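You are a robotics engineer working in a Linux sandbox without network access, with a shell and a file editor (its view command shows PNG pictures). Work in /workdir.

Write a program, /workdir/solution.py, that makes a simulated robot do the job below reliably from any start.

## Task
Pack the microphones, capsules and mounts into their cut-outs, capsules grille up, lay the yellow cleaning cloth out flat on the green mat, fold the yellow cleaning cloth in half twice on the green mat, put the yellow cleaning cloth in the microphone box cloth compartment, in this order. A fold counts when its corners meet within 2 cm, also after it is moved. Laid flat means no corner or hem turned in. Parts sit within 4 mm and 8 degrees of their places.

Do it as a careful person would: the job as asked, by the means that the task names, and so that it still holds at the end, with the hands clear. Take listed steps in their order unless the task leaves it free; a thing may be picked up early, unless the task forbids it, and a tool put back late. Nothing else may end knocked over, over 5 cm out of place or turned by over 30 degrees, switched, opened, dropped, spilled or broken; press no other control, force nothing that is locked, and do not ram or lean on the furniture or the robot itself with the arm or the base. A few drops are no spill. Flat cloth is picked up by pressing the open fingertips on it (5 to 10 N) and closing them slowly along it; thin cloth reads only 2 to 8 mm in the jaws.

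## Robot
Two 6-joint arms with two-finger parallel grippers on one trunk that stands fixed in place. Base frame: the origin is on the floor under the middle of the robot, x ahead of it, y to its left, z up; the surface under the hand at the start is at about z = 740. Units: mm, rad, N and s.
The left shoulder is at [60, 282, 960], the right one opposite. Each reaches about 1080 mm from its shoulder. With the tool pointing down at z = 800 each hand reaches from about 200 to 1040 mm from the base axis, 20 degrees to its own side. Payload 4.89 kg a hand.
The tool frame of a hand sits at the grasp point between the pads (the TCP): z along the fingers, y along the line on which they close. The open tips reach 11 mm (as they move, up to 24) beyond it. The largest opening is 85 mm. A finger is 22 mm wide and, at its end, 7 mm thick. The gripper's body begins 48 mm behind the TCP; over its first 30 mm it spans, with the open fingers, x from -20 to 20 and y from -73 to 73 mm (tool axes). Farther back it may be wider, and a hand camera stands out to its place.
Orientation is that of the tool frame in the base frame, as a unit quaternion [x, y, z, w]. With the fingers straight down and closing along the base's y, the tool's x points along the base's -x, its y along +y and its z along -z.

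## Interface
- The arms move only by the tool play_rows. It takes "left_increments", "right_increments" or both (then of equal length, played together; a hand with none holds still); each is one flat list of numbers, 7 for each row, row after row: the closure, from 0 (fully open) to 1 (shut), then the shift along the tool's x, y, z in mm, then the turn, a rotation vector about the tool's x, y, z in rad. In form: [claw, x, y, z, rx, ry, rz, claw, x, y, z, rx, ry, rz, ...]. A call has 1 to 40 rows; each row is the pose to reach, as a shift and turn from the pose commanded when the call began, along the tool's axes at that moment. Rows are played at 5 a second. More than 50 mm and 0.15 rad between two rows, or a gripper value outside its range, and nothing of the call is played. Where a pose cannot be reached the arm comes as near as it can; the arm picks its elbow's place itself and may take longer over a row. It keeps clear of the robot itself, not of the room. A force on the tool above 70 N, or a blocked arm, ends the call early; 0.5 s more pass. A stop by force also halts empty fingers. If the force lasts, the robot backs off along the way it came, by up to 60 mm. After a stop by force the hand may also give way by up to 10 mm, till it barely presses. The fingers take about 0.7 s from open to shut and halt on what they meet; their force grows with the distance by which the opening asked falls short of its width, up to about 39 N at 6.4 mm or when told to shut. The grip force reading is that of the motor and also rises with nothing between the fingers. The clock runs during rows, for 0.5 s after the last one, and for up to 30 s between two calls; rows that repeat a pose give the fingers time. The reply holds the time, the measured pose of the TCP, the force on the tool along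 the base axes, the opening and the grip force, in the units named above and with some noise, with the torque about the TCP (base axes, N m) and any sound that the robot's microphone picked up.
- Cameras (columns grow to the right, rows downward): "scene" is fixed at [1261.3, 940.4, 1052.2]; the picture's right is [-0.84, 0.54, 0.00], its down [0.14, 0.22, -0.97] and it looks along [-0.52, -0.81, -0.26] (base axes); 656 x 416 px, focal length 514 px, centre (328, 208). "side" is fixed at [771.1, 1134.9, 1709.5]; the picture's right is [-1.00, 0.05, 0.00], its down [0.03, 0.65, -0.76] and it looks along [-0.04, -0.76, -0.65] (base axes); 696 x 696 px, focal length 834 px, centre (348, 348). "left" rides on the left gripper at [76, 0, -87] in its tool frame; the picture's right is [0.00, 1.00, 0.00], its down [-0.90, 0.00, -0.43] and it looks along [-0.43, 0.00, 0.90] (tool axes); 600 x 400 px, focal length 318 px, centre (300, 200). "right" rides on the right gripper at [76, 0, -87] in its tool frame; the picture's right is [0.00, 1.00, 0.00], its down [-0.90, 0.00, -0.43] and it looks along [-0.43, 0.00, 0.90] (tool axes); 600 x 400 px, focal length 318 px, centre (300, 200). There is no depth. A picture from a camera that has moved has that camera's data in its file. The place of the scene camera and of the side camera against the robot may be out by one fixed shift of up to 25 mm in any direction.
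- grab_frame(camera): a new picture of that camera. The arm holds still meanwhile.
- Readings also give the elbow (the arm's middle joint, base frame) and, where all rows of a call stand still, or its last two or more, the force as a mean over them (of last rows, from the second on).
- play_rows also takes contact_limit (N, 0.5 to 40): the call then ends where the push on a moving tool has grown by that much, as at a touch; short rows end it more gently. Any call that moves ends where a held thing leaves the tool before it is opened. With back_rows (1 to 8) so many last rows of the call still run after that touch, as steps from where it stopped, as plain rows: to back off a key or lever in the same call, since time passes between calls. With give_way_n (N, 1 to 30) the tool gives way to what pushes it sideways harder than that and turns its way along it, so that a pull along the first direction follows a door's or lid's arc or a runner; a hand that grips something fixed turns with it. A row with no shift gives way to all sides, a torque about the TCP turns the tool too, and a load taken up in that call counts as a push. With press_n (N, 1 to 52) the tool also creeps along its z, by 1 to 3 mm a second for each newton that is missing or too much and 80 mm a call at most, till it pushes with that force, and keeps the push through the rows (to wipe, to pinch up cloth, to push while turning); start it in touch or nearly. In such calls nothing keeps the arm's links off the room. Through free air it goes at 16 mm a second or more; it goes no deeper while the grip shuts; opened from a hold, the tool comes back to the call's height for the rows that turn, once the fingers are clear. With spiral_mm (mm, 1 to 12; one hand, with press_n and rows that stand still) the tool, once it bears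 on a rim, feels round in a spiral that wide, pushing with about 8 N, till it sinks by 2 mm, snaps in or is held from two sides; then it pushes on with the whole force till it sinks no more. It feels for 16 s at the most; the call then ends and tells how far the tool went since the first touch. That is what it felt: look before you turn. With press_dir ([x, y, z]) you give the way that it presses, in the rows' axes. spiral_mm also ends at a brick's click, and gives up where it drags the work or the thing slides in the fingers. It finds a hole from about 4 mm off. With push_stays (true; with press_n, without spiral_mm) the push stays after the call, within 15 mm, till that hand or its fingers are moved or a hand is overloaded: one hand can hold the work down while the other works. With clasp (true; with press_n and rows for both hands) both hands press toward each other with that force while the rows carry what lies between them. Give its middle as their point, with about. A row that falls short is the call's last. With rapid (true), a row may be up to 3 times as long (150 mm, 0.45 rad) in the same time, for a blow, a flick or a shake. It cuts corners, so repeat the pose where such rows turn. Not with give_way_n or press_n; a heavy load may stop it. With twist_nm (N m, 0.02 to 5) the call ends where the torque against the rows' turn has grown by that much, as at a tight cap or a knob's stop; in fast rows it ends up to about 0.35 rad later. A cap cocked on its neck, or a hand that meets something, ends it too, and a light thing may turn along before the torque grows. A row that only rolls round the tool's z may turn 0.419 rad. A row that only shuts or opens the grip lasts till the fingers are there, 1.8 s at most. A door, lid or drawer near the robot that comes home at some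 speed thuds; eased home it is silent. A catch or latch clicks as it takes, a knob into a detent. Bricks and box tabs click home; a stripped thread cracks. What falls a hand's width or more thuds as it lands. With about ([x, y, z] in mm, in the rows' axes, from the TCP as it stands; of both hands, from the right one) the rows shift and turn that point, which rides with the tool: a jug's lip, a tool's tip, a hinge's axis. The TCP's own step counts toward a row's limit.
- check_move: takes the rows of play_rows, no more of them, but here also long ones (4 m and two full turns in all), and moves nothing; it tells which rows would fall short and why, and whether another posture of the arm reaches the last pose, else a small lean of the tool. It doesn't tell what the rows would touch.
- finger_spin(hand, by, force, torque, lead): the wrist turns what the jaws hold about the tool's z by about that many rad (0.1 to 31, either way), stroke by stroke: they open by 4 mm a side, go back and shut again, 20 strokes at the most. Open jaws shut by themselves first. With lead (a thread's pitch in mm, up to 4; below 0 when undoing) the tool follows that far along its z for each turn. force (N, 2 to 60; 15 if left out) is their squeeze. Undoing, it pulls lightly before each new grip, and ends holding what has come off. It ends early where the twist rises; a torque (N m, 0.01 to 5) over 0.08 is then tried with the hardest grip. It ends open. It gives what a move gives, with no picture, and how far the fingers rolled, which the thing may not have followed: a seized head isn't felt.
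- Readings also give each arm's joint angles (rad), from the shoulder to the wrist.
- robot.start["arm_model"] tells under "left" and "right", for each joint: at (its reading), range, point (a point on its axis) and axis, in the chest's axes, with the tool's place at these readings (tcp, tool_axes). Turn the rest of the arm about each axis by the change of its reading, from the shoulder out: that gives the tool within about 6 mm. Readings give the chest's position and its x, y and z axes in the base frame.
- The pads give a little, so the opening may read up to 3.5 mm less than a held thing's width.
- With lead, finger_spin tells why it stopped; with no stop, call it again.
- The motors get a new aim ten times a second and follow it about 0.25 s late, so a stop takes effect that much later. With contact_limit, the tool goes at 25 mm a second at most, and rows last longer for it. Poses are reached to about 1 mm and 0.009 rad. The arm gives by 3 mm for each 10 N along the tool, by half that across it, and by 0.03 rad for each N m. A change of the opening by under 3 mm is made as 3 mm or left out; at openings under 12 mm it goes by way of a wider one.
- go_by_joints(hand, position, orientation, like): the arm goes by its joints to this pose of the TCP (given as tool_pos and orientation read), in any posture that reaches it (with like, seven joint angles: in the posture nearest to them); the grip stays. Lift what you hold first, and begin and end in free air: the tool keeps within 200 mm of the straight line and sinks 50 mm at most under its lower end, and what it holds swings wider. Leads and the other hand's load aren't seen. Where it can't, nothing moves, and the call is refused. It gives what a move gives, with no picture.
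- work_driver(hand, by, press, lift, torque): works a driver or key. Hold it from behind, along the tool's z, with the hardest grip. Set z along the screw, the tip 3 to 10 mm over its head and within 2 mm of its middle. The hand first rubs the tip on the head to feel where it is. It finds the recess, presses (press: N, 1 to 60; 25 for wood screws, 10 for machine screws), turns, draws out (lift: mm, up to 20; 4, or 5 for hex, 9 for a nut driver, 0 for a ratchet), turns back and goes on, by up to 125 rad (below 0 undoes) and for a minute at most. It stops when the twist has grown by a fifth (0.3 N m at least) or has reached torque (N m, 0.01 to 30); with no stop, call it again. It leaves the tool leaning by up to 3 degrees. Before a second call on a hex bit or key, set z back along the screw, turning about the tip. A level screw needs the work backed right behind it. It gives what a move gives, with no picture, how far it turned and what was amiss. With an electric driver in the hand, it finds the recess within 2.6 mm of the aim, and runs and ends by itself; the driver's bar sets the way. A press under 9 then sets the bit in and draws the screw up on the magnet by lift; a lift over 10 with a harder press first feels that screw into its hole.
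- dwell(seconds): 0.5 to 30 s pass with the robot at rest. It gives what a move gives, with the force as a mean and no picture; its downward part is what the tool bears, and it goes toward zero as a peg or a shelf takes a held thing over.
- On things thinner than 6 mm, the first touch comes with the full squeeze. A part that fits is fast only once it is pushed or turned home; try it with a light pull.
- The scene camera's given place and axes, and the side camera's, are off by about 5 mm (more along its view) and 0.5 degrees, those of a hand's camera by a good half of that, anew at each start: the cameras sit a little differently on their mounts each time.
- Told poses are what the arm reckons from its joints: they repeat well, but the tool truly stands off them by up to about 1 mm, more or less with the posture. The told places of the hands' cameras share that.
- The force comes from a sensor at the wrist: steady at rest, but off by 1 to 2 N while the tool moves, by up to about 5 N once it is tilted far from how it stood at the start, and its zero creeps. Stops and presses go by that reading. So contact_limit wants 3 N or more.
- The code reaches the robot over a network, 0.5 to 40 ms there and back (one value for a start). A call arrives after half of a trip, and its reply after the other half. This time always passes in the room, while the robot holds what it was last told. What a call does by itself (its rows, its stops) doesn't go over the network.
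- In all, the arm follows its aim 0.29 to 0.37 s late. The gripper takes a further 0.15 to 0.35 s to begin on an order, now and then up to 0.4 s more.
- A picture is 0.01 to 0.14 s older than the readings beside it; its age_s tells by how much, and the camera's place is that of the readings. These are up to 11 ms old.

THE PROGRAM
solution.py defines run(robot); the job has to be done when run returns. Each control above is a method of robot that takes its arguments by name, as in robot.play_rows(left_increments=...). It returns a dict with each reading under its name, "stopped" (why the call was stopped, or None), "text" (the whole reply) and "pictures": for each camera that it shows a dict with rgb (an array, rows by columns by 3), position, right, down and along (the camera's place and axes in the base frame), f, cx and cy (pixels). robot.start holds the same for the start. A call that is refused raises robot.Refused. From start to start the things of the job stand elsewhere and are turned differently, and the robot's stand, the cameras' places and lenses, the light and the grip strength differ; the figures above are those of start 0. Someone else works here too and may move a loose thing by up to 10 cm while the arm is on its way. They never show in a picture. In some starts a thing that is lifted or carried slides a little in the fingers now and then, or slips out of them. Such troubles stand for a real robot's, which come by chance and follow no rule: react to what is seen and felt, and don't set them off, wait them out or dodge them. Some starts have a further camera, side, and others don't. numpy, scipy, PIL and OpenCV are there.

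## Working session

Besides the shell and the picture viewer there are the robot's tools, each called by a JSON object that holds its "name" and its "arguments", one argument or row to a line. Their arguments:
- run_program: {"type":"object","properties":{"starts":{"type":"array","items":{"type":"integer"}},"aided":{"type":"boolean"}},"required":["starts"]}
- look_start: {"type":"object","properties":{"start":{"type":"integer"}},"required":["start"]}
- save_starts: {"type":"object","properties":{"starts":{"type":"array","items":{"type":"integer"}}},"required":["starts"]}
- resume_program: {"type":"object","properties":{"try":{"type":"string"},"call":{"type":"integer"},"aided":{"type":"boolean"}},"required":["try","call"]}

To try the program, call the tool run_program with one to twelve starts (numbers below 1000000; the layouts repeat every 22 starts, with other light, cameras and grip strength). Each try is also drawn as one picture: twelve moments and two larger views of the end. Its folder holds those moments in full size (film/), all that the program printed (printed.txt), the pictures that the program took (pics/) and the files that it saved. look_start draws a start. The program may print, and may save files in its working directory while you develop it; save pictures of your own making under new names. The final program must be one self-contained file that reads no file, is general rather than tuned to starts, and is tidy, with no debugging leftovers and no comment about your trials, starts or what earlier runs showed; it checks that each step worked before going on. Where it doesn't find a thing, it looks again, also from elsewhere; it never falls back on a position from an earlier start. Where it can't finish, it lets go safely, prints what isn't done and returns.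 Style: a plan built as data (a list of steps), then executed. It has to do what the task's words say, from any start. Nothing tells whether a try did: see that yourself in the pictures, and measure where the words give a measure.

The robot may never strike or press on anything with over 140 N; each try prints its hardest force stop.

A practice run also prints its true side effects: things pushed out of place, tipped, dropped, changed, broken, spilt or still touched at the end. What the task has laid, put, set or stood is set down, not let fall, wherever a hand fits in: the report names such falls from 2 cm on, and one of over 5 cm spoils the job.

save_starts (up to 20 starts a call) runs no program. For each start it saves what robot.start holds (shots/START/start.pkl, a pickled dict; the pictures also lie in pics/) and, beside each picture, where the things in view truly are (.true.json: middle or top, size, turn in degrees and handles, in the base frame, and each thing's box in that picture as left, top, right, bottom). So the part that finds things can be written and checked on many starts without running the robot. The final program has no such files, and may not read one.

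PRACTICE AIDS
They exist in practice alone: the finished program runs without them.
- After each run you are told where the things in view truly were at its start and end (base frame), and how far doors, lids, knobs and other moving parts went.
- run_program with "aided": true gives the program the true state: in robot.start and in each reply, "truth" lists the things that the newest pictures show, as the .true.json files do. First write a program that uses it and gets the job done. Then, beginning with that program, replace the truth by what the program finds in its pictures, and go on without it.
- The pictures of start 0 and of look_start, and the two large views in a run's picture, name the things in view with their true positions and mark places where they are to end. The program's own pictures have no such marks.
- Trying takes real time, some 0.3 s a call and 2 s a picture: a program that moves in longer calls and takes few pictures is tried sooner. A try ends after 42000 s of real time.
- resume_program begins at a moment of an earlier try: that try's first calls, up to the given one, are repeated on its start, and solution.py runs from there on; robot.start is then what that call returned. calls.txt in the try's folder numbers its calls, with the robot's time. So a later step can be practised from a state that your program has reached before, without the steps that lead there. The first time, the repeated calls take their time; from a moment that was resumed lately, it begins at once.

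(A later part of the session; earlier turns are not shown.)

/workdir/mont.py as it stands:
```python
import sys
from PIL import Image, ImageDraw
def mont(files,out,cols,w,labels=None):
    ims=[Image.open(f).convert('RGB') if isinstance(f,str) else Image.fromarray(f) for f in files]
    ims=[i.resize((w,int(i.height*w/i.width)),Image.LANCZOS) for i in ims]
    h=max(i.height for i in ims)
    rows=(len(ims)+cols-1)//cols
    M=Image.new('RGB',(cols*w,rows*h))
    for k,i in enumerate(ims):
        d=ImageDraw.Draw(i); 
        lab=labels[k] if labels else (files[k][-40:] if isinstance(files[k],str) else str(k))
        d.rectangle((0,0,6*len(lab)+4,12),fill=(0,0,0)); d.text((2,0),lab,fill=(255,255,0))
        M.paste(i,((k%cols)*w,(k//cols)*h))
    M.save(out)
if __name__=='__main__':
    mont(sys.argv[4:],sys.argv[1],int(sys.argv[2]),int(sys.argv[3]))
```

```bash
cd /workdir; cat exph.py; cat exp11.py; cat st.py
```

```text
V=dict(steps=2,least={1:0.25,2:2.6,4:5.5})
def setup(robot,err):
    job=Job2(robot); m=robot.thing('green mat'); b=robot.thing('microphone box')
    job.errors['left']=np.r_[err[:3],np.radians(err[3:])]
    return job
def truth(job):
    T=job.rig.robot.thing('yellow cleaning cloth')
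    return (within(job.mat,np.array(T[0]['own_corners'],float)),T[0]['lies_open'],T[0]['top_z']-740) if T else (np.zeros((4,3)),0,0)
def stage(job,name,outline=None):
    c,o,z=truth(job)
    d=dict(name=name,pic=job.rig.robot.n,t=job.rig.robot.t,true=c.round().tolist(),open=o,top=z)
    if outline is not None:
        q=quadrangle(outline,job.mat); d.update(area=round(area_of(outline)/292**2,3),quad=[within(job.mat,k.point)[:2].round().tolist() for k in q],gaps=[round(k.gap,1) for k in q])
    log('STAGE',d)
def sunk(o): return np.sqrt(57**2-(o/2-6)**2)-56.7
def yaw_for(job,hand,spot,line):
    a=job.arms[hand]; c=[]
    for yaw in (line+np.pi/2,line-np.pi/2):
        lean=a.upright([spot,spot+UP*60],yaw)
        if lean is not None: c.append((abs(lean)*3+0.1*abs(a.posture(spot,tool_down(yaw,lean))[1]),yaw,lean))
    return min(c)[1:]
def stand(job,spots,opening,layers=1):
    """spots: hand->(spot,yaw,lean)"""
    poses={h:(at(s,TABLE+layers*LAYER+1+11*abs(np.sin(l))+sunk(opening))+heading(y)*np.clip(40*l,-5,5),tool_down(y,l)) for h,(s,y,l) in spots.items()}
    job.must(job.rig.move(**{h:[(at(job.arms[h].tip,max(job.arms[h].tip[2],TABLE+60)),),(t+UP*70,ax,opening),(t+UP*28,),(t+UP*9,),(t,)] for h,(t,ax) in poses.items()}))
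    return poses
def pinch2(job,spots,width,layers=1,force=8,steps=2):
    rig=job.rig; poses=stand(job,spots,width,layers)
    rig.play({h:[(t,ax,o) for o in [width]*4+list(np.linspace(width,0,steps+1)[1:])] for h,(t,ax) in poses.items()},press_n=force)
    z={h:round(job.arms[h].tip[2]-TABLE,1) for h in poses}
    rig.move(step=8,hold=1,**{h:[(job.arms[h].tip+UP*12,)] for h in poses})
    for h in poses: job.arms[h].sync(rig.reply)
    log('PINCH',width,z,{h:rig.read(h,'opening') for h in poses})
def unpinch(job,outs,wide,force=4):
    rig=job.rig; rows={}
    for h,out in outs.items():
        a=job.arms[h]; rows[h]=[(a.tip,a.axes,0.)]*3+[(a.tip+out*o/2+UP*sunk(o),a.axes,o) for o in [6,12,12]+list(np.arange(18,wide+1,6))+[wide]*2]
    s=rig.play(rows,press_n=force); log('UNPINCH',s)
    rig.move(step=20,**{h:[(job.arms[h].tip+UP*10,),(job.arms[h].tip+UP*70,)] for h in outs})
def view(job,name):
    o=job.see_cloth(); stage(job,name,o); return o
def run(robot):
    try: main(DevRobot(robot))
    except Exception as e:
        import traceback; log(traceback.format_exc()); print('EXC',repr(e)[:100])
def nearest(job,o,x,y): return min(quadrangle(o,job.mat),key=lambda k:np.linalg.norm(k.point-job.on_mat(x,y)))
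def pickput(job,spot,line,width,wide,name):
    rig=job.rig; a=job.arms['left']; out=heading(line)
    pinch2(job,{'left':(spot,*yaw_for(job,'left',spot,line))},width); rig.picture('left')
    e=spot-out*width/2
    rig.move(step=25,left=[(e-out*40+UP*80,),(e+out*14+UP*28,),(e-out*8+UP*6,),(e-out*4+UP*3.5,),(e+UP*3.5,)],hold=1); rig.picture('left')
    unpinch(job,{'left':out},wide); rig.move(left=[(a.tip,None,85.)],hold=1); rig.picture('left'); stage(job,name)
def prims(job):
    rig=job.rig; X=heading(job.mat[2]); a=job.arms['left']
    o=view(job,'start'); k=nearest(job,o,166,-19); spot=k.point-k.out*25
    (t,ax),=stand(job,{'left':(spot,*yaw_for(job,'left',spot,job.mat[2]+np.pi/2))},0.).values()
    rig.play({'left':[(t,ax,0.)]*3+[(t+X*d,ax,0.) for d in (5,15,30,45,55,60,60)]},press_n=4); rig.move(left=[(a.tip+UP*60,)])
    o=view(job,'dragged')
    k=nearest(job,o,0,170); pickput(job,k.point-k.out*38,angle_of(k.out),32,66,'diag')
    k=nearest(job,o,-170,-40); pickput(job,k.point-k.out*45,angle_of(-k.hems[0]),32,60,'across')
    o=view(job,'both')
    k=nearest(job,o,0,170); spot=k.point-k.out*30; line=angle_of(k.out)
    pinch2(job,{'left':(spot,*yaw_for(job,'left',spot,line))},28)
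    rig.move(step=15,left=[(spot-k.out*20+UP*25,),(spot-k.out*55+UP*7,)],hold=1); rig.move(left=[(None,None,16.)]); rig.move(left=[(a.tip+UP*70,None,85.)],hold=2); rig.picture('left')
    o=view(job,'ear')
def drape(job,ends,way,length,layers,lift):
    rig=job.rig; h0=2*layers*LAYER+0.7
    W={h:[(at(job.arms[h].tip,TABLE+length+lift),),(e-way*(length+55)+UP*(length+lift),),(e-way*(length+45)+UP*(length-8),),(e-way*(length+5)+UP*(length-14),),(e-way*30+UP*(h0+24),),job.low(h,e,job.arms[h].axes,h0)] for h,e in ends.items()}
    rig.move(step=25,**{h:w[:1] for h,w in W.items()},hold=1); rig.picture('scene'); rig.picture('side') if 'side' in rig.robot.start['pictures'] else 0
    log('LAID',rig.move(step=25,hold=1,**{h:w[1:] for h,w in W.items()})); rig.picture('left')
    rig.move(**{h:[job.low(h,e+way*d,job.arms[h].axes,h0,16.) for d in (0,0,0,0,6,12,20,28,36)]+[job.low(h,e+way*36,job.arms[h].axes,z,16.) for z in (15,40,80)] for h,e in ends.items()})
def folds(job):
    rig=job.rig; X=heading(job.mat[2]); Y=np.cross(UP,X)
    o=view(job,'start'); q=[k.point for k in quadrangle(o,job.mat)]
    r,l=(q[0]+q[1])/2,(q[2]+q[3])/2; e=unit(l-r); r,l=r+e*17,l-e*17; line=angle_of(e)+np.pi/2
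    pinch2(job,{h:(p,*yaw_for(job,h,p,line)) for h,p in(('left',l),('right',r))},40)
    d=(-130-within(job.mat,(l+r)/2)[0])*X
    drape(job,{'left':l+d,'right':r+d},np.cross(UP,e),125,1,18)
    job.cloth=(l+r)/2+d+50*X; o=view(job,'fold1'); q=[k.point for k in quadrangle(o,job.mat)]
    c=np.mean(q,0); e=unit(q[2]+q[3]-q[0]-q[1])
    pinch2(job,{'left':(c,*yaw_for(job,'left',c,angle_of(e)))},50,2)
    drape(job,{'left':c-e*90},-e,120,2,30)
    job.cloth=c-e*40; o=view(job,'fold2'); job.look('left',job.cloth,280,job.mat[2])
def main(robot):
    s7=robot.start['time']>150
    job=setup(robot,[-3.1,-3.3,0.6,0.17,0.09,0] if s7 else [-2.4,0.4,1,0,0.45,0.11])
    job.mat=np.r_[845,279,np.radians(-45)]; job.box=np.r_[586,29,np.radians(-134)] if s7 else np.r_[507,20,np.radians(-49)]
    job.cloth=job.on_mat(-40,-40)
    (folds if s7 else prims)(job)
from dv import *
from t7 import matpose; from lay import layout
import ast
def runs(run): return sorted(glob.glob(f'runs/{run}_*'),key=lambda r:int(r.split('start')[1]))
def num(r): return int(r.split('start')[1])
def pic(r,n):
    f=glob.glob(f'{r}/p{n:03d}_*.pkl'); return load(f[0]) if f else None
def stages(r):
    ev=[]
    for l in open(r+'/log.txt'):
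        if l.startswith('STAGE'):
            d=ast.literal_eval(l[6:]); d['ev']=ev; ev=[]; yield d
        elif l[0].isupper() and not l.startswith(('VAR','Trace')): ev.append(l.strip())
def short(e):
    return e.replace("'left'",'L').replace("'right'",'R').replace(' ','').replace('True','T').replace('False','F').replace('.0,',',').replace('.0]',']')
if __name__=='__main__':
    ims=[];labs=[]
    for r in runs(sys.argv[1]):
        s=num(r)
        if len(sys.argv)>2 and str(s) not in sys.argv[2:]: continue
        m=matpose(layout(s%22)); n=0
        for k,d in enumerate(stages(r)):
            p=pic(r,d['pic']); ims.append(top(p,m[2],300,2.,placed(m,[-10,30 if k else 150,0]))); labs.append(f"{s}/{k} {d['open']}"); n+=1
        while len(ims)%9: ims.append(np.zeros((9,9,3),np.uint8)); labs.append('')
    mont(ims,'v/a.jpg',9,220,labs)
```

```bash
cd /workdir; cat src/motion.py
```

```text
import itertools
from collections import namedtuple

import cv2
import numpy as np
from scipy import ndimage, optimize
from scipy.spatial.transform import Rotation

HANDS = ("left", "right")
UP = np.array([0.0, 0.0, 1.0])
TIP = 24.0            # the shut fingertips end this far beyond the TCP
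FULL_OPEN = 85.0
TABLE = 740.0


def unit(v):
    return np.asarray(v, float) / max(np.linalg.norm(v), 1e-9)


def heading(angle):
    return np.array([np.cos(angle), np.sin(angle), 0.0])


def angle_of(v):
    return float(np.arctan2(v[1], v[0]))


def wrap(angle, period=2 * np.pi):
    return (angle + period / 2) % period - period / 2


def at(point, z):
    return np.array([point[0], point[1], z], float)


def turn(vector):
    return Rotation.from_rotvec(vector).as_matrix()


def tool_down(yaw, lean=0.0):
    """Tool axes with the camera looking toward `yaw`, the fingers leaning that way by `lean`."""
    return turn(UP * yaw) @ turn([0.0, -lean, 0.0]) @ np.diag([-1.0, 1.0, -1.0])


class Arm:
    """Geometry of one arm and the pose and opening that it was last told."""
    LONGEST, SHORTEST, ROLL = 806.0, 170.0, 2.9

    def __init__(self, name, start):
        self.name = name
        points = np.array(start["arm_model"][name]["point"], float)
        self.base = points[0] + np.array(start["chest position"], float)
        self.offset = 135.0 * np.sign(points[0][1])
        self.opening = FULL_OPEN
        self.sync(start)

    def sync(self, reply):
        self.axes = Rotation.from_quat(reply[self.name + "_orientation"]).as_matrix()
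        self.tip = np.array(reply[self.name + "_tool_pos"], float) + TIP * self.axes[:, 2]

    def bearing(self, point):
        return angle_of(point - self.base)

    def posture(self, tip, axes):
        """Distance from the shoulder to the wrist, and the roll of the last joint."""
        wrist = tip - (242.0 + TIP) * axes[:, 2] - self.base
        radius = max(np.hypot(wrist[0], wrist[1]), abs(self.offset))
        ahead = heading(angle_of(wrist) + np.arcsin(self.offset / radius))
        link = unit(np.cross(axes[:, 2], np.cross(UP, ahead)))
        wrist = wrist - 100.0 * link
        roll = np.arctan2(link @ axes[:, 1] * -1.0, -link @ axes[:, 0])
        span = np.hypot(wrist @ ahead, wrist[2])
        return (span if wrist @ ahead > 0 else 0.0), roll

    def reaches(self, tip, axes, margin=0.0):
        span, roll = self.posture(tip, axes)
        return self.SHORTEST + margin <= span <= self.LONGEST - margin and abs(roll) <= self.ROLL

    def stretched(self, tip, axes):
        """The axes, leaned along the arm by as little as brings the tip within reach."""
        span = self.posture(tip, axes)[0]
        if self.SHORTEST <= span <= self.LONGEST:
            return axes
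        hinge = np.cross(heading(self.bearing(tip)), UP) * (1.0 if span > self.LONGEST else -1.0)
        best, least = axes, np.inf
        for lean in np.arange(0.01, 1.0, 0.01):
            leaned = turn(hinge * lean) @ axes
            if leaned[2, 2] > -0.55:
                break
            span = self.posture(tip, leaned)[0]
            miss = max(span - self.LONGEST, self.SHORTEST - span)
            if miss < least:
                best, least = leaned, miss
            if miss <= 0:
                break
        return best

    def upright(self, tips, yaw, most=0.62):
        """The least lean about the closing line that reaches all the tips, or None."""
        for size in np.arange(0.0, most + 1e-6, 0.04):
            for lean in (size, -size):
                if all(self.reaches(tip, tool_down(yaw, lean), 3.0) for tip in tips):
                    return lean
        return None

    def body(self, tip, axes):
        """Balls (x, y, z, radius) that stand for the fingers, the camera, the wrist and the forearm."""
        balls = [np.r_[tip - back * axes[:, 2], radius] for back, radius in ((15, 25), (70, 45), (130, 50), (200, 50), (270, 55))]
        balls.append(np.r_[tip + axes @ [76.0, 0.0, -87.0 - TIP], 30.0])
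        wrist = balls[4][:3]
        return np.array(balls + [np.r_[at(wrist + share * (self.base - wrist), wrist[2]), 55.0] for share in (0.15, 0.3, 0.5)])

    def turns(self, poses):
        """Whether the last joint can take the short way from each of these poses (tip, axes) to the next."""
        rolls = np.array([self.posture(tip, self.stretched(tip, axes))[1] for tip, axes in poses])
        return abs(rolls).max() < self.ROLL and abs(np.diff(rolls)).max(initial=0.0) < 2.9

    def spelled(self, tip, axes):
        """A pose as tip, lean and yaw; between two of them the roll goes the way round that the last joint allows."""
        lean = unit(np.cross(-UP, axes[:, 2])) * np.arccos(np.clip(-axes[2, 2], -1.0, 1.0))
        free = self.bearing(tip) + wrap(self.posture(tip, axes)[1])
        return np.r_[tip, lean, free + wrap(angle_of(-(turn(-lean) @ axes)[:, 0]) - free)]


class Halt(Exception):
    """A step cannot go on."""


class Rig:
    """Moves the fingertips of one or both hands through waypoints in the base frame."""

    def __init__(self, robot):
        self.robot = robot
        self.reply = robot.start
        self.arms = {name: Arm(name, robot.start) for name in HANDS}
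        for name, arm in self.arms.items():
            if self.read(name, "opening") < FULL_OPEN - 3:
                arm.opening = max(0.0, self.read(name, "opening") - 8.0 * (self.read(name, "grip_force") > 4))

    def read(self, hand, what):
        return self.reply[f"{hand}_{what}"]

    def room(self, left, right):
        """The gap between the two arms in these poses (tip, axes)."""
        one, other = self.arms["left"].body(*left)[:, None], self.arms["right"].body(*right)
        return (np.linalg.norm(one[..., :3] - other[:, :3], axis=2) - one[..., 3] - other[:, 3]).min()

    def rows(self, ways, step):
        """Rows (tip, axes, opening) for each hand; the hands pass their waypoints together."""
        last = {hand: (self.arms[hand].tip, self.arms[hand].axes, self.arms[hand].opening) for hand in ways}
        rows = {hand: [last[hand]] for hand in ways}
        for index in range(max(map(len, ways.values()))):
            ends = {}
            for hand, way in ways.items():
                given = tuple(way[min(index, len(way) - 1)]) + (None, None)
                goal = tuple(old if new is None else new for old, new in zip(last[hand], given))
                ends[hand] = [np.r_[self.arms[hand].spelled(*pose[:2]), pose[2]] for pose in (last[hand], goal)]
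                last[hand] = goal
            count = max(max(np.linalg.norm((end - start)[:3]) / step, np.linalg.norm((end - start)[3:7]) / 0.14, 1.0)
                        for start, end in ends.values())
            for share in np.linspace(0.0, 1.0, int(np.ceil(count - 1e-6)) + 1)[1:]:
                goals = {}
                for hand, (start, end) in ends.items():
                    mix = start + share * (end - start)
                    goals[hand] = mix[:3], self.arms[hand].stretched(mix[:3], turn(mix[3:6]) @ tool_down(mix[6])), mix[7]
                self.extend(rows, goals)
        return {hand: own[1:] for hand, own in rows.items()}

    @staticmethod
    def extend(rows, goals):
        """Adds each hand's goal to its rows, in as many steps as the robot needs."""
        starts = {hand: rows[hand][-1] for hand in goals}
        spins = {hand: Rotation.from_matrix(goals[hand][1] @ starts[hand][1].T).as_rotvec() for hand in goals}
        count = int(max(max((np.linalg.norm(goals[hand][0] - starts[hand][0]) + TIP * np.linalg.norm(spin)) / 49.5,
                            np.linalg.norm(spin) / 0.148) for hand, spin in spins.items())) + 1
        for share in np.arange(1, count + 1) / count:
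            for hand, (tip, axes, opening) in starts.items():
                rows[hand].append((tip + share * (goals[hand][0] - tip), turn(share * spins[hand]) @ axes,
                                   opening + share * (goals[hand][2] - opening)))

    def play(self, rows, **options):
        """Plays the rows and returns why they were stopped, or None."""
        for first in range(0, max(map(len, rows.values())), 40):
            increments = {}
            for hand, own in rows.items():
                arm, flat = self.arms[hand], []
                for tip, axes, opening in own[first:first + 40]:
                    flat.append(np.clip(1.0 - opening / FULL_OPEN, 0.0, 1.0))
                    flat.extend(arm.axes.T @ (tip - arm.tip - TIP * (axes[:, 2] - arm.axes[:, 2])))
                    flat.extend(Rotation.from_matrix(arm.axes.T @ axes).as_rotvec())
                increments[hand + "_increments"] = [float(value) for value in flat]
            self.reply = self.robot.play_rows(**increments, **options)
            stopped = self.reply["stopped"]
            for hand, own in rows.items():
                arm = self.arms[hand]
                arm.tip, arm.axes, arm.opening = own[first:first + 40][-1]
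                miss = np.linalg.norm(arm.tip - TIP * arm.axes[:, 2] - self.read(hand, "tool_pos"))
                if miss > 15.0 and not stopped:
                    stopped = f"the {hand} hand fell short"
            if stopped or "press_n" in options:
                for hand in rows:
                    self.arms[hand].sync(self.reply)
            if stopped:
                return stopped
        return None

    def move(self, step=45.0, hold=0, options=None, **ways):
        """ways: for each hand a list of (tip, axes, opening); None keeps what was before."""
        rows = self.rows(ways, step)
        return self.play({hand: own + own[-1:] * hold for hand, own in rows.items()}, **(options or {}))

    def picture(self, camera):
        return self.robot.grab_frame(camera=camera)["pictures"][camera]
```

```bash
cd /workdir; cat src/vision.py src/cloth.py src/dev.py dv.py
```

```text
# ---------------------------------------------------------------- pictures

def project(picture, points):
    """Pixels at which the picture shows these points."""
    rel = np.asarray(points, float) - picture["position"]
    depth = np.maximum(rel @ picture["along"], 1e-3)
    return np.stack([picture["cx"] + picture["f"] * (rel @ picture["right"]) / depth,
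                     picture["cy"] + picture["f"] * (rel @ picture["down"]) / depth], -1) - 0.5


def rays(picture, pixels):
    pixels = np.asarray(pixels, float) + 0.5
    return (picture["along"] + (pixels[..., :1] - picture["cx"]) / picture["f"] * picture["right"]
            + (pixels[..., 1:] - picture["cy"]) / picture["f"] * picture["down"])


def on_level(picture, pixels, z):
    """Where the rays through these pixels meet the level z."""
    ray = rays(picture, pixels)
    return picture["position"] + ray * ((z - picture["position"][2]) / np.minimum(ray[..., 2:], -1e-3))


def remounted(picture, error):
    """The picture with its camera shifted and turned by this error of its mount."""
    axes = np.c_[picture["right"], picture["down"], picture["along"]]
    right, down, along = (axes @ turn(error[3:])).T
    return dict(picture, position=picture["position"] + axes @ error[:3], right=right, down=down, along=along)


def sample(image, pixels):
    pixels = np.asarray(pixels, np.float32)
    return cv2.remap(image, pixels[..., 0], pixels[..., 1], cv2.INTER_LINEAR, borderMode=cv2.BORDER_REPLICATE)


def in_sight(picture, pixels, border=2.0):
    """Which of these pixels lie in the picture and are not hidden by the fingers."""
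    height, width = picture["rgb"].shape[:2]
    column, row = pixels[..., 0], pixels[..., 1]
    inside = (column > border) & (column < width - 1 - border) & (row > border) & (row < height - 1 - border)
    side, down = (column - picture["cx"]) / picture["f"], (row - picture["cy"]) / picture["f"]
    if picture.get("opening", FULL_OPEN) < FULL_OPEN:
        return inside & (down < 0.04)
    return inside & ((down < 0.125) | (abs(side) < 0.31))


def placed(pose, points):
    """Base-frame points from points given in the frame of a pose (x, y, yaw) on the table."""
    return np.asarray(points, float) @ turn(UP * pose[2]).T + at(pose, TABLE)


def within(pose, points):
    return (np.asarray(points, float) - at(pose, TABLE)) @ turn(UP * pose[2])


class Chart:
    """A picture redrawn as seen from straight above, true to scale at one height over the table."""

    def __init__(self, picture, pose, half, height=0.0, scale=2.0):
        self.pose, self.half, self.height, self.scale = pose, half, height, scale
        count = int(round(2 * half / scale)) + 1
        self.points = self.point(np.dstack(np.meshgrid(np.arange(count), np.arange(count))))
        pixels = project(picture, self.points)
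        self.seen = in_sight(picture, pixels)
        self.rgb = sample(picture["rgb"].astype(np.float32), pixels)
        self.hue = self.rgb / (self.rgb.sum(2, keepdims=True) + 10.0)

    def point(self, cells):
        flat = np.asarray(cells, float) * self.scale - self.half
        return placed(self.pose, np.concatenate([flat, np.full_like(flat[..., :1], self.height)], -1))

    def cell(self, points):
        return (within(self.pose, points)[..., :2] + self.half) / self.scale

    def shows(self, colour):
        red, green, blue = np.moveaxis(self.hue, 2, 0)
        return self.seen & {
            "blue": (blue - red > 0.09) & (blue - green > 0.03),
            "green": (green - red > 0.05) & (green - blue > 0.04),
            "yellow": (green - blue > 0.19) & (red > green),
            "wood": (red - blue > 0.09) & (green - blue > 0.025) & (green - blue < 0.17) & (red - green < 0.17),
            "grey": (abs(red - blue) < 0.08) & (abs(green - (red + blue) / 2) < 0.03),
        }[colour]


def match(picture, around, half, height, colours, pattern):
    """The pose round this point at which the pattern's weights, one layer for each colour, suit the picture best."""
    scale, reach = 5.0, 56
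    chart = Chart(picture, np.r_[around[:2], 0.0], half + scale * reach, height, scale)
    layers = [chart.shows(colour).astype(np.float32) for colour in colours]
    grid = np.dstack(np.meshgrid(*[np.arange(-reach, reach + 1) * scale] * 2))
    best, pose = 0.45, None
    for yaw in np.radians(np.arange(0, 360, 4)):
        weights = np.float32(pattern(*np.moveaxis(grid @ turn(UP * yaw)[:2, :2], 2, 0)))
        score = sum(cv2.matchTemplate(layer, weight, cv2.TM_CCORR) for layer, weight in zip(layers, weights))
        _, top, _, cell = cv2.minMaxLoc(score / np.maximum(weights, 0).sum())
        if top > best:
            best, pose = top, np.r_[chart.point(np.add(cell, reach))[:2], yaw]
    return pose


def blobs(mask, least):
    """The connected parts of the mask with at least so many cells, largest first."""
    labels, _ = ndimage.label(mask)
    sizes = np.bincount(labels.ravel())[1:]
    return [labels == index + 1 for index in np.argsort(-sizes) if sizes[index] >= least]


# ---------------------------------------------------------------- outlines

SHADES = {"red": (1, 0, 0), "less red": (-1, 0, 0), "blue": (0, 0, 1), "warm": (0.5, 0, -0.5), "cool": (-0.7, 0, 0.7)}


def side(start, end, count, heights, shade):
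    """Points of a straight edge with the outside to its right.

    Each is (x, y, normal x, normal y, height seen from outside, height seen from inside, shade),
    where the shade is the mix of colours that is stronger on the outside.
    """
    normal = np.cross(unit(at(np.subtract(end, start), 0)), UP)[:2]
    return [(*point, *normal, *heights, *SHADES[shade]) for point in np.linspace(start, end, count)]


def rectangle(middle, half, inset, spacing, heights, shade):
    points = []
    for quarter in range(4):
        out, along = heading(quarter * np.pi / 2)[:2], heading((quarter + 1) * np.pi / 2)[:2]
        reach = abs(along) @ half - inset
        centre = np.add(middle, out * (abs(out) @ half))
        count = int(np.clip(2 * reach / spacing, 5, 12))
        points += side(centre - along * reach, centre + along * reach, count, heights, shade)
    return points


def circle(middle, radius, heights, shade, sense=1.0):
    normals = [heading(angle)[:2] for angle in np.arange(16) * np.pi / 8]
    return [(*(middle + radius * n), *(sense * n), *heights, *SHADES[shade]) for n in normals]


def find_edges(picture, outline, pose, reach):
    """For each point of the outline, the strongest fitting edge within `reach` pixels."""
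    normals = np.c_[outline[:, 2:4], np.zeros(len(outline))]
    outside = ((within(pose, picture["position"])[:2] - outline[:, :2]) * outline[:, 2:4]).sum(1) > 0
    points = np.c_[outline[:, :2], np.where(outside, outline[:, 4], outline[:, 5])]
    pixels = project(picture, placed(pose, points))
    along = project(picture, placed(pose, points + np.cross(UP, normals))) - pixels
    along /= np.linalg.norm(along, axis=1, keepdims=True)
    across = along[:, ::-1] * [-1, 1]
    across *= np.sign(((project(picture, placed(pose, points + normals)) - pixels) * across).sum(1))[:, None]
    offsets = np.arange(-reach - 1, reach + 1.01, 0.5)
    line = pixels[:, None] + offsets[:, None] * across[:, None]
    rgb = picture["rgb"].astype(np.float32)
    colours = sum(sample(rgb, line + shift * along[:, None]) for shift in (-1.5, 0, 1.5)) / 3
    profile = (colours * outline[:, None, 6:]).sum(2)
    rise = profile[:, 2:] - profile[:, :-2]
    peak = np.clip(rise.argmax(1), 1, rise.shape[1] - 2)
    before, top, after = (rise[np.arange(len(peak)), peak + shift] for shift in (-1, 0, 1))
    offset = offsets[peak + 1] + 0.25 * (before - after) / np.minimum(before - 2 * top + after, -1e-6)
    visible = in_sight(picture, pixels, reach + 3)
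    found = visible & (top >= np.maximum(np.maximum(before, after), 0.045 * colours.mean((1, 2)) + 0.5))
    return points[found], (pixels + offset[:, None] * across)[found], across[found], visible.sum()


def tamed(misses):
    """Residuals in which the outliers count for little."""
    return np.sign(misses) * np.sqrt(np.log1p(misses ** 2))


def fit_outline(pictures, outline, pose, reaches=(6, 3, 2), calibrate=False):
    """Pose of an outline that suits the pictures, the share of it confirmed, and the camera's error."""
    spread = np.array([20, 20, 0.3] + [2.0, 2.0, 4.0, 0.003, 0.003, 0.003] * calibrate)
    guess = np.r_[pose[:3], np.zeros(6 * calibrate)]
    value = guess

    def views(value):
        return [remounted(picture, value[3:]) for picture in pictures] if calibrate else pictures

    def misses(value, edges):
        return np.concatenate([((project(view, placed(value, points)) - pixels) * across).sum(1)
                               for view, (points, pixels, across, _) in zip(views(value), edges)])

    for reach in reaches:
        edges = [find_edges(view, outline, value, reach) for view in views(value)]
        value = optimize.least_squares(lambda v: np.r_[tamed(misses(v, edges) / (0.2 * reach)), (v - guess) / spread],
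                                       value, x_scale=spread).x
    share = (abs(misses(value, edges)) < 1.0).sum() / max(sum(edge[3] for edge in edges), 12)
    return value[:3], share, value[3:]


# ---------------------------------------------------------------- the mat and the cloth

MAT_HALF = (185.0, 200.0)         # the mat's x points away from the robot, its y to the left
SIDE = 295.0                      # of the square cloth


def find_mat(picture, around):
    """Pose of the mat and the share of its edge that the picture confirms."""
    def pattern(x, y):
        beyond = np.maximum(abs(x) - MAT_HALF[0], abs(y) - MAT_HALF[1])
        return [(beyond < 0) - 3.0 * ((beyond > 0) & (beyond < 30)), -3.0 * (beyond < 0)]

    pose = match(picture, around, 250, 0.0, ("green", "wood"), pattern)
    if pose is None:
        return None, 0.0
    outline = np.array(rectangle((0, 0), MAT_HALF, 10, 20, (0, 0), "red"))
    fits = [fit_outline([picture], outline, pose + [0, 0, yaw], (12, 6, 3))[:2] for yaw in (0, np.pi / 2)]
    pose, share = max(fits, key=lambda fit: fit[1])
    return pose + [0, 0, np.pi * (heading(pose[2]) @ at(pose, 0) < 0)], share


def yellow_area(picture, around, half=450.0, height=1.0):
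    """The outline of the largest yellow area as points 1 mm apart, and whether all of it is in sight."""
    chart = Chart(picture, np.r_[around[:2], 0.0], half, height, half / 450.0)
    found = blobs(ndimage.binary_opening(chart.shows("yellow"), iterations=2), 1500)
    ground = chart.shows("green") | chart.shows("wood")
    if not found or not ground.any():
        return None, False
    red, green, blue = np.moveaxis(chart.hue, 2, 0)
    pale = chart.seen & (green - blue > np.median((green - blue)[ground]) + 0.05) & (red - green < 0.8 * (green - blue))
    pale = ndimage.binary_closing(pale & ndimage.binary_dilation(found[0], iterations=40), iterations=2)
    mask = blobs(pale | found[0], 1)[0]
    contour = max(cv2.findContours(mask.astype(np.uint8), cv2.RETR_EXTERNAL, cv2.CHAIN_APPROX_NONE)[0], key=len)
    points = chart.point(ndimage.gaussian_filter1d(contour[::-1, 0].astype(float), 1.0, axis=0, mode="wrap"))
    way = np.r_[0, np.cumsum(np.linalg.norm(np.diff(points, axis=0), axis=1))]
    points = np.stack([np.interp(np.arange(way[-1]), way, axis) for axis in points.T], 1)
    return points, not (mask & ~ndimage.binary_erosion(chart.seen, iterations=3)).any()


def bare_table(picture, mat, box):
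    """A chart round the mat, and its cells on which nothing but the box stands."""
    chart = Chart(picture, mat, 760.0, 0.0, 2.0)
    wood, light, warmth = chart.shows("wood"), chart.rgb.sum(2), cv2.blur(chart.hue[..., 0] - chart.hue[..., 2], (3, 3))
    beside = wood & (clearance(chart.points, box, BOX_HALF) < 100)
    bare = wood & (light > 0.5 * np.median(light[beside])) & (warmth > 0.7 * np.median(warmth[beside]))
    bare |= clearance(chart.points, mat, MAT_HALF) < 8
    solid = placed(box, [(x * BOX_HALF[0], y * BOX_HALF[1], z) for x in (-1, 1) for y in (-1, 1) for z in (0, RIM + 8)])
    hull = cv2.convexHull(chart.cell(on_level(picture, project(picture, solid), TABLE)).round().astype(np.int32))
    hidden = cv2.fillConvexPoly(np.zeros(bare.shape, np.uint8), hull, 1)
    return chart, bare & ~chart.shows("yellow") | ndimage.binary_dilation(hidden, iterations=4)


Corner = namedtuple("Corner", "point out angle gap hems lengths")


def straight_run(points):
    """A point on, the direction of and the length of the straight line with which these points begin."""
    best = None
    for count in range(20, len(points), 4):
        part = points[5:count]
        middle = part.mean(0)
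        along = np.linalg.svd(part - middle, full_matrices=False)[2][0]
        if best and abs((part - middle) @ np.cross(UP, along)).max() > 1.5 + 0.012 * count:
            break
        if count <= 40:
            line = middle, along * np.sign(along @ (part[-1] - part[0]))
        best = (*line, float(count))
    return best


def corners_of(outline):
    """The outline's tips; `gap` tells by how much a tip falls short of the point where its two sides meet."""
    before, after = np.roll(outline, 16, 0) - outline, np.roll(outline, -16, 0) - outline
    bend = np.pi - np.arctan2(np.cross(after, before)[:, 2], (after * before).sum(1)) % (2 * np.pi)
    corners = []
    for index in np.flatnonzero((bend > 0.6) & (bend == ndimage.maximum_filter1d(bend, 25, mode="wrap"))):
        ahead = np.roll(outline, -index, 0)
        (first, one, long_one), (second, other, long_other) = (straight_run(way[:330]) for way in (ahead, ahead[::-1]))
        meet = first + one * np.cross(second - first, other)[2] / max(np.cross(one, other)[2], 0.2)
        out = unit(np.cross(other - one, UP)) * -1.0
        gap = (meet - ahead[0]) @ out
        point = meet if np.linalg.norm(meet - ahead[0]) < 5 else ahead[0]
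        corners.append(Corner(point, out, np.arccos(np.clip(one @ other, -1, 1)), gap, (one, other), (long_one, long_other)))
    return corners


def trueness(corner):
    """From 0 to 1: how much the tip looks like a corner of the cloth itself."""
    square = np.exp(-((corner.angle - np.pi / 2) / 0.3) ** 2)
    sharp = np.exp(-(max(corner.gap - 2.0, 0.0) / 3.0) ** 2)
    return square * sharp * np.sqrt(np.minimum(corner.lengths, 80).sum() / 160)


def area_of(outline):
    return abs(np.cross(outline - outline[0], np.roll(outline, 1, 0) - outline[0])[:, 2].sum()) / 2


def quadrangle(outline, mat):
    """Corners where the sides of an open or folded cloth meet: near right, far right, far left and near left."""
    flat = within(mat, outline)[:, :2]
    rough = cv2.boxPoints(cv2.minAreaRect(np.float32(flat)))
    rough = rough[np.argsort([angle_of(point - rough.mean(0)) for point in rough])]
    lines = []
    for start, end in zip(np.roll(rough, 1, 0), rough):
        length = np.linalg.norm(end - start)
        along, off = ((flat - start) @ axis for axis in (unit(end - start), unit(end - start)[::-1] * [-1, 1]))
        near = flat[(abs(along - length / 2) < length / 2 - 15) & (abs(off) < 45)]
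        dx, dy, x, y = cv2.fitLine(np.float32(near if len(near) > 10 else [start, end]), cv2.DIST_HUBER, 1.5, 0.01, 0.01).ravel()
        lines.append(np.cross([x, y, 1.0], [x + dx, y + dy, 1.0]))
    meets = np.cross(lines, np.roll(lines, -1, 0))
    points = placed(mat, np.c_[meets[:, :2] / meets[:, 2:], np.zeros(4)])
    corners = []
    for point, *others in zip(points, np.roll(points, -1, 0), np.roll(points, 1, 0)):
        hems = [unit(other - point) for other in others]
        out = -unit(hems[0] + hems[1])
        corners.append(Corner(point, out, np.arccos(hems[0] @ hems[1]), -((outline - point) @ out).max(),
                              hems, [np.linalg.norm(other - point) for other in others]))
    return corners


import pickle, time, io
np.set_printoptions(precision=1, suppress=True, linewidth=200, legacy='1.25')
_T0 = time.time()
_LOG = open("log.txt", "w")
def log(*a):
    print(*a, file=_LOG, flush=True)
class DevRobot:
    def __init__(s, robot):
        s.r = robot; s.start = dict(robot.start); s.start.setdefault('arm_model', {'left': {'point': [[60, 420, 0]]}, 'right': {'point': [[60, -420, 0]]}}); s.Refused = robot.Refused; s.n = 0; s.truth = robot.start.get("truth"); s.t = 0; s.last = robot.start; s.calls = 0
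    def __getattr__(s, name):
        f = getattr(s.r, name)
        def g(**kw):
            r = f(**kw); s.calls += 1
            if r.get("truth"): s.truth = r["truth"]
            if "time" in r:
                s.t = r["time"]; s.last = r
                hs = [h for h in HANDS if h + "_increments" in kw]
                log(f"  #{s.calls} t={s.t} n={max([len(kw[h+'_increments'])//7 for h in hs] or [0])}", *[f"{h[0]} {r[h+'_tool_pos']} F{r[h+'_force']} o{r[h+'_opening']} g{r[h+'_grip_force']}" for h in hs], *([r["stopped"][:150]] if r["stopped"] else []), *[f"{k}: {v}" for k, v in r.items() if "sound" in k or "short" in k or "heard" in k])
            if name == "grab_frame":
                s.n += 1
                p = r["pictures"][kw["camera"]]
                d = {k: v for k, v in p.items() if k != "rgb"}
                d.update(png=cv2.imencode(".png", p["rgb"])[1], truth=r.get("truth"), reading={k: v for k, v in s.last.items() if k not in ("pictures", "text", "truth")}, call=s.calls)
                pickle.dump(d, open(f"p{s.n:03d}_{kw['camera']}.pkl", "wb"))
                c = s.thing("yellow cleaning cloth")
                log(f"  #{s.calls} pic p{s.n:03d} {kw['camera']}", *([np.array(c[0]["own_corners"]).astype(int).tolist(), c[0]["lies_open"], c[0]["top_z"]] if c and r.get("truth") else []))
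            return r
        return g
    def thing(s, name):
        return [x for x in (s.truth or []) if x["name"] == name]
import glob,pickle,os,sys
for f in ('motion','vision','kit','cloth'): exec(open(f'/workdir/src/{f}.py').read())
from mont import mont
np.set_printoptions(precision=1, suppress=True, linewidth=200)
def load(f):
    d=pickle.load(open(f,'rb'))
    if 'png' in d: d['rgb']=cv2.imdecode(d['png'],1)
    return d
def tr(d,name): return [x for x in (d.get('truth') or []) if x['name']==name]
def top(d,yaw,half=230,scale=1.2,centre=None,marks=True):
    """top view (as seen from above, mat x up) with true corners and found corners"""
    c=tr(d,'yellow cleaning cloth')
    o,whole=yellow_area(d,on_level(d,[300,130],740.))
    if centre is None: centre=(o.min(0)+o.max(0))/2 if o is not None else on_level(d,[300,130],740.)
    ch=Chart(d,np.r_[centre[:2],yaw],half,1,scale)
    im=np.ascontiguousarray(np.clip(ch.rgb,0,255).astype(np.uint8).transpose(1,0,2)[::-1,::-1])
    n=len(im); px=lambda p: tuple(int(round(v)) for v in (n-1-ch.cell(np.array(p,float)))[::-1])
    if marks and o is not None:
        for k in corners_of(o):
            cv2.line(im,px(k.point+k.out*5),px(k.point+k.out*16),(255,255,255),1); cv2.putText(im,f'{trueness(k)*10:.0f}',px(k.point+k.out*24),0,0.4,(255,255,255),1)
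    if marks and c:
        for k,p in enumerate(c[0]['own_corners']):
            q=px(p); cv2.circle(im,q,2,(255,0,0),-1); cv2.putText(im,f'{k}:{p[2]-740:.0f}',(q[0]+4,q[1]+4),0,0.35,(0,0,255),1)
    return im
```

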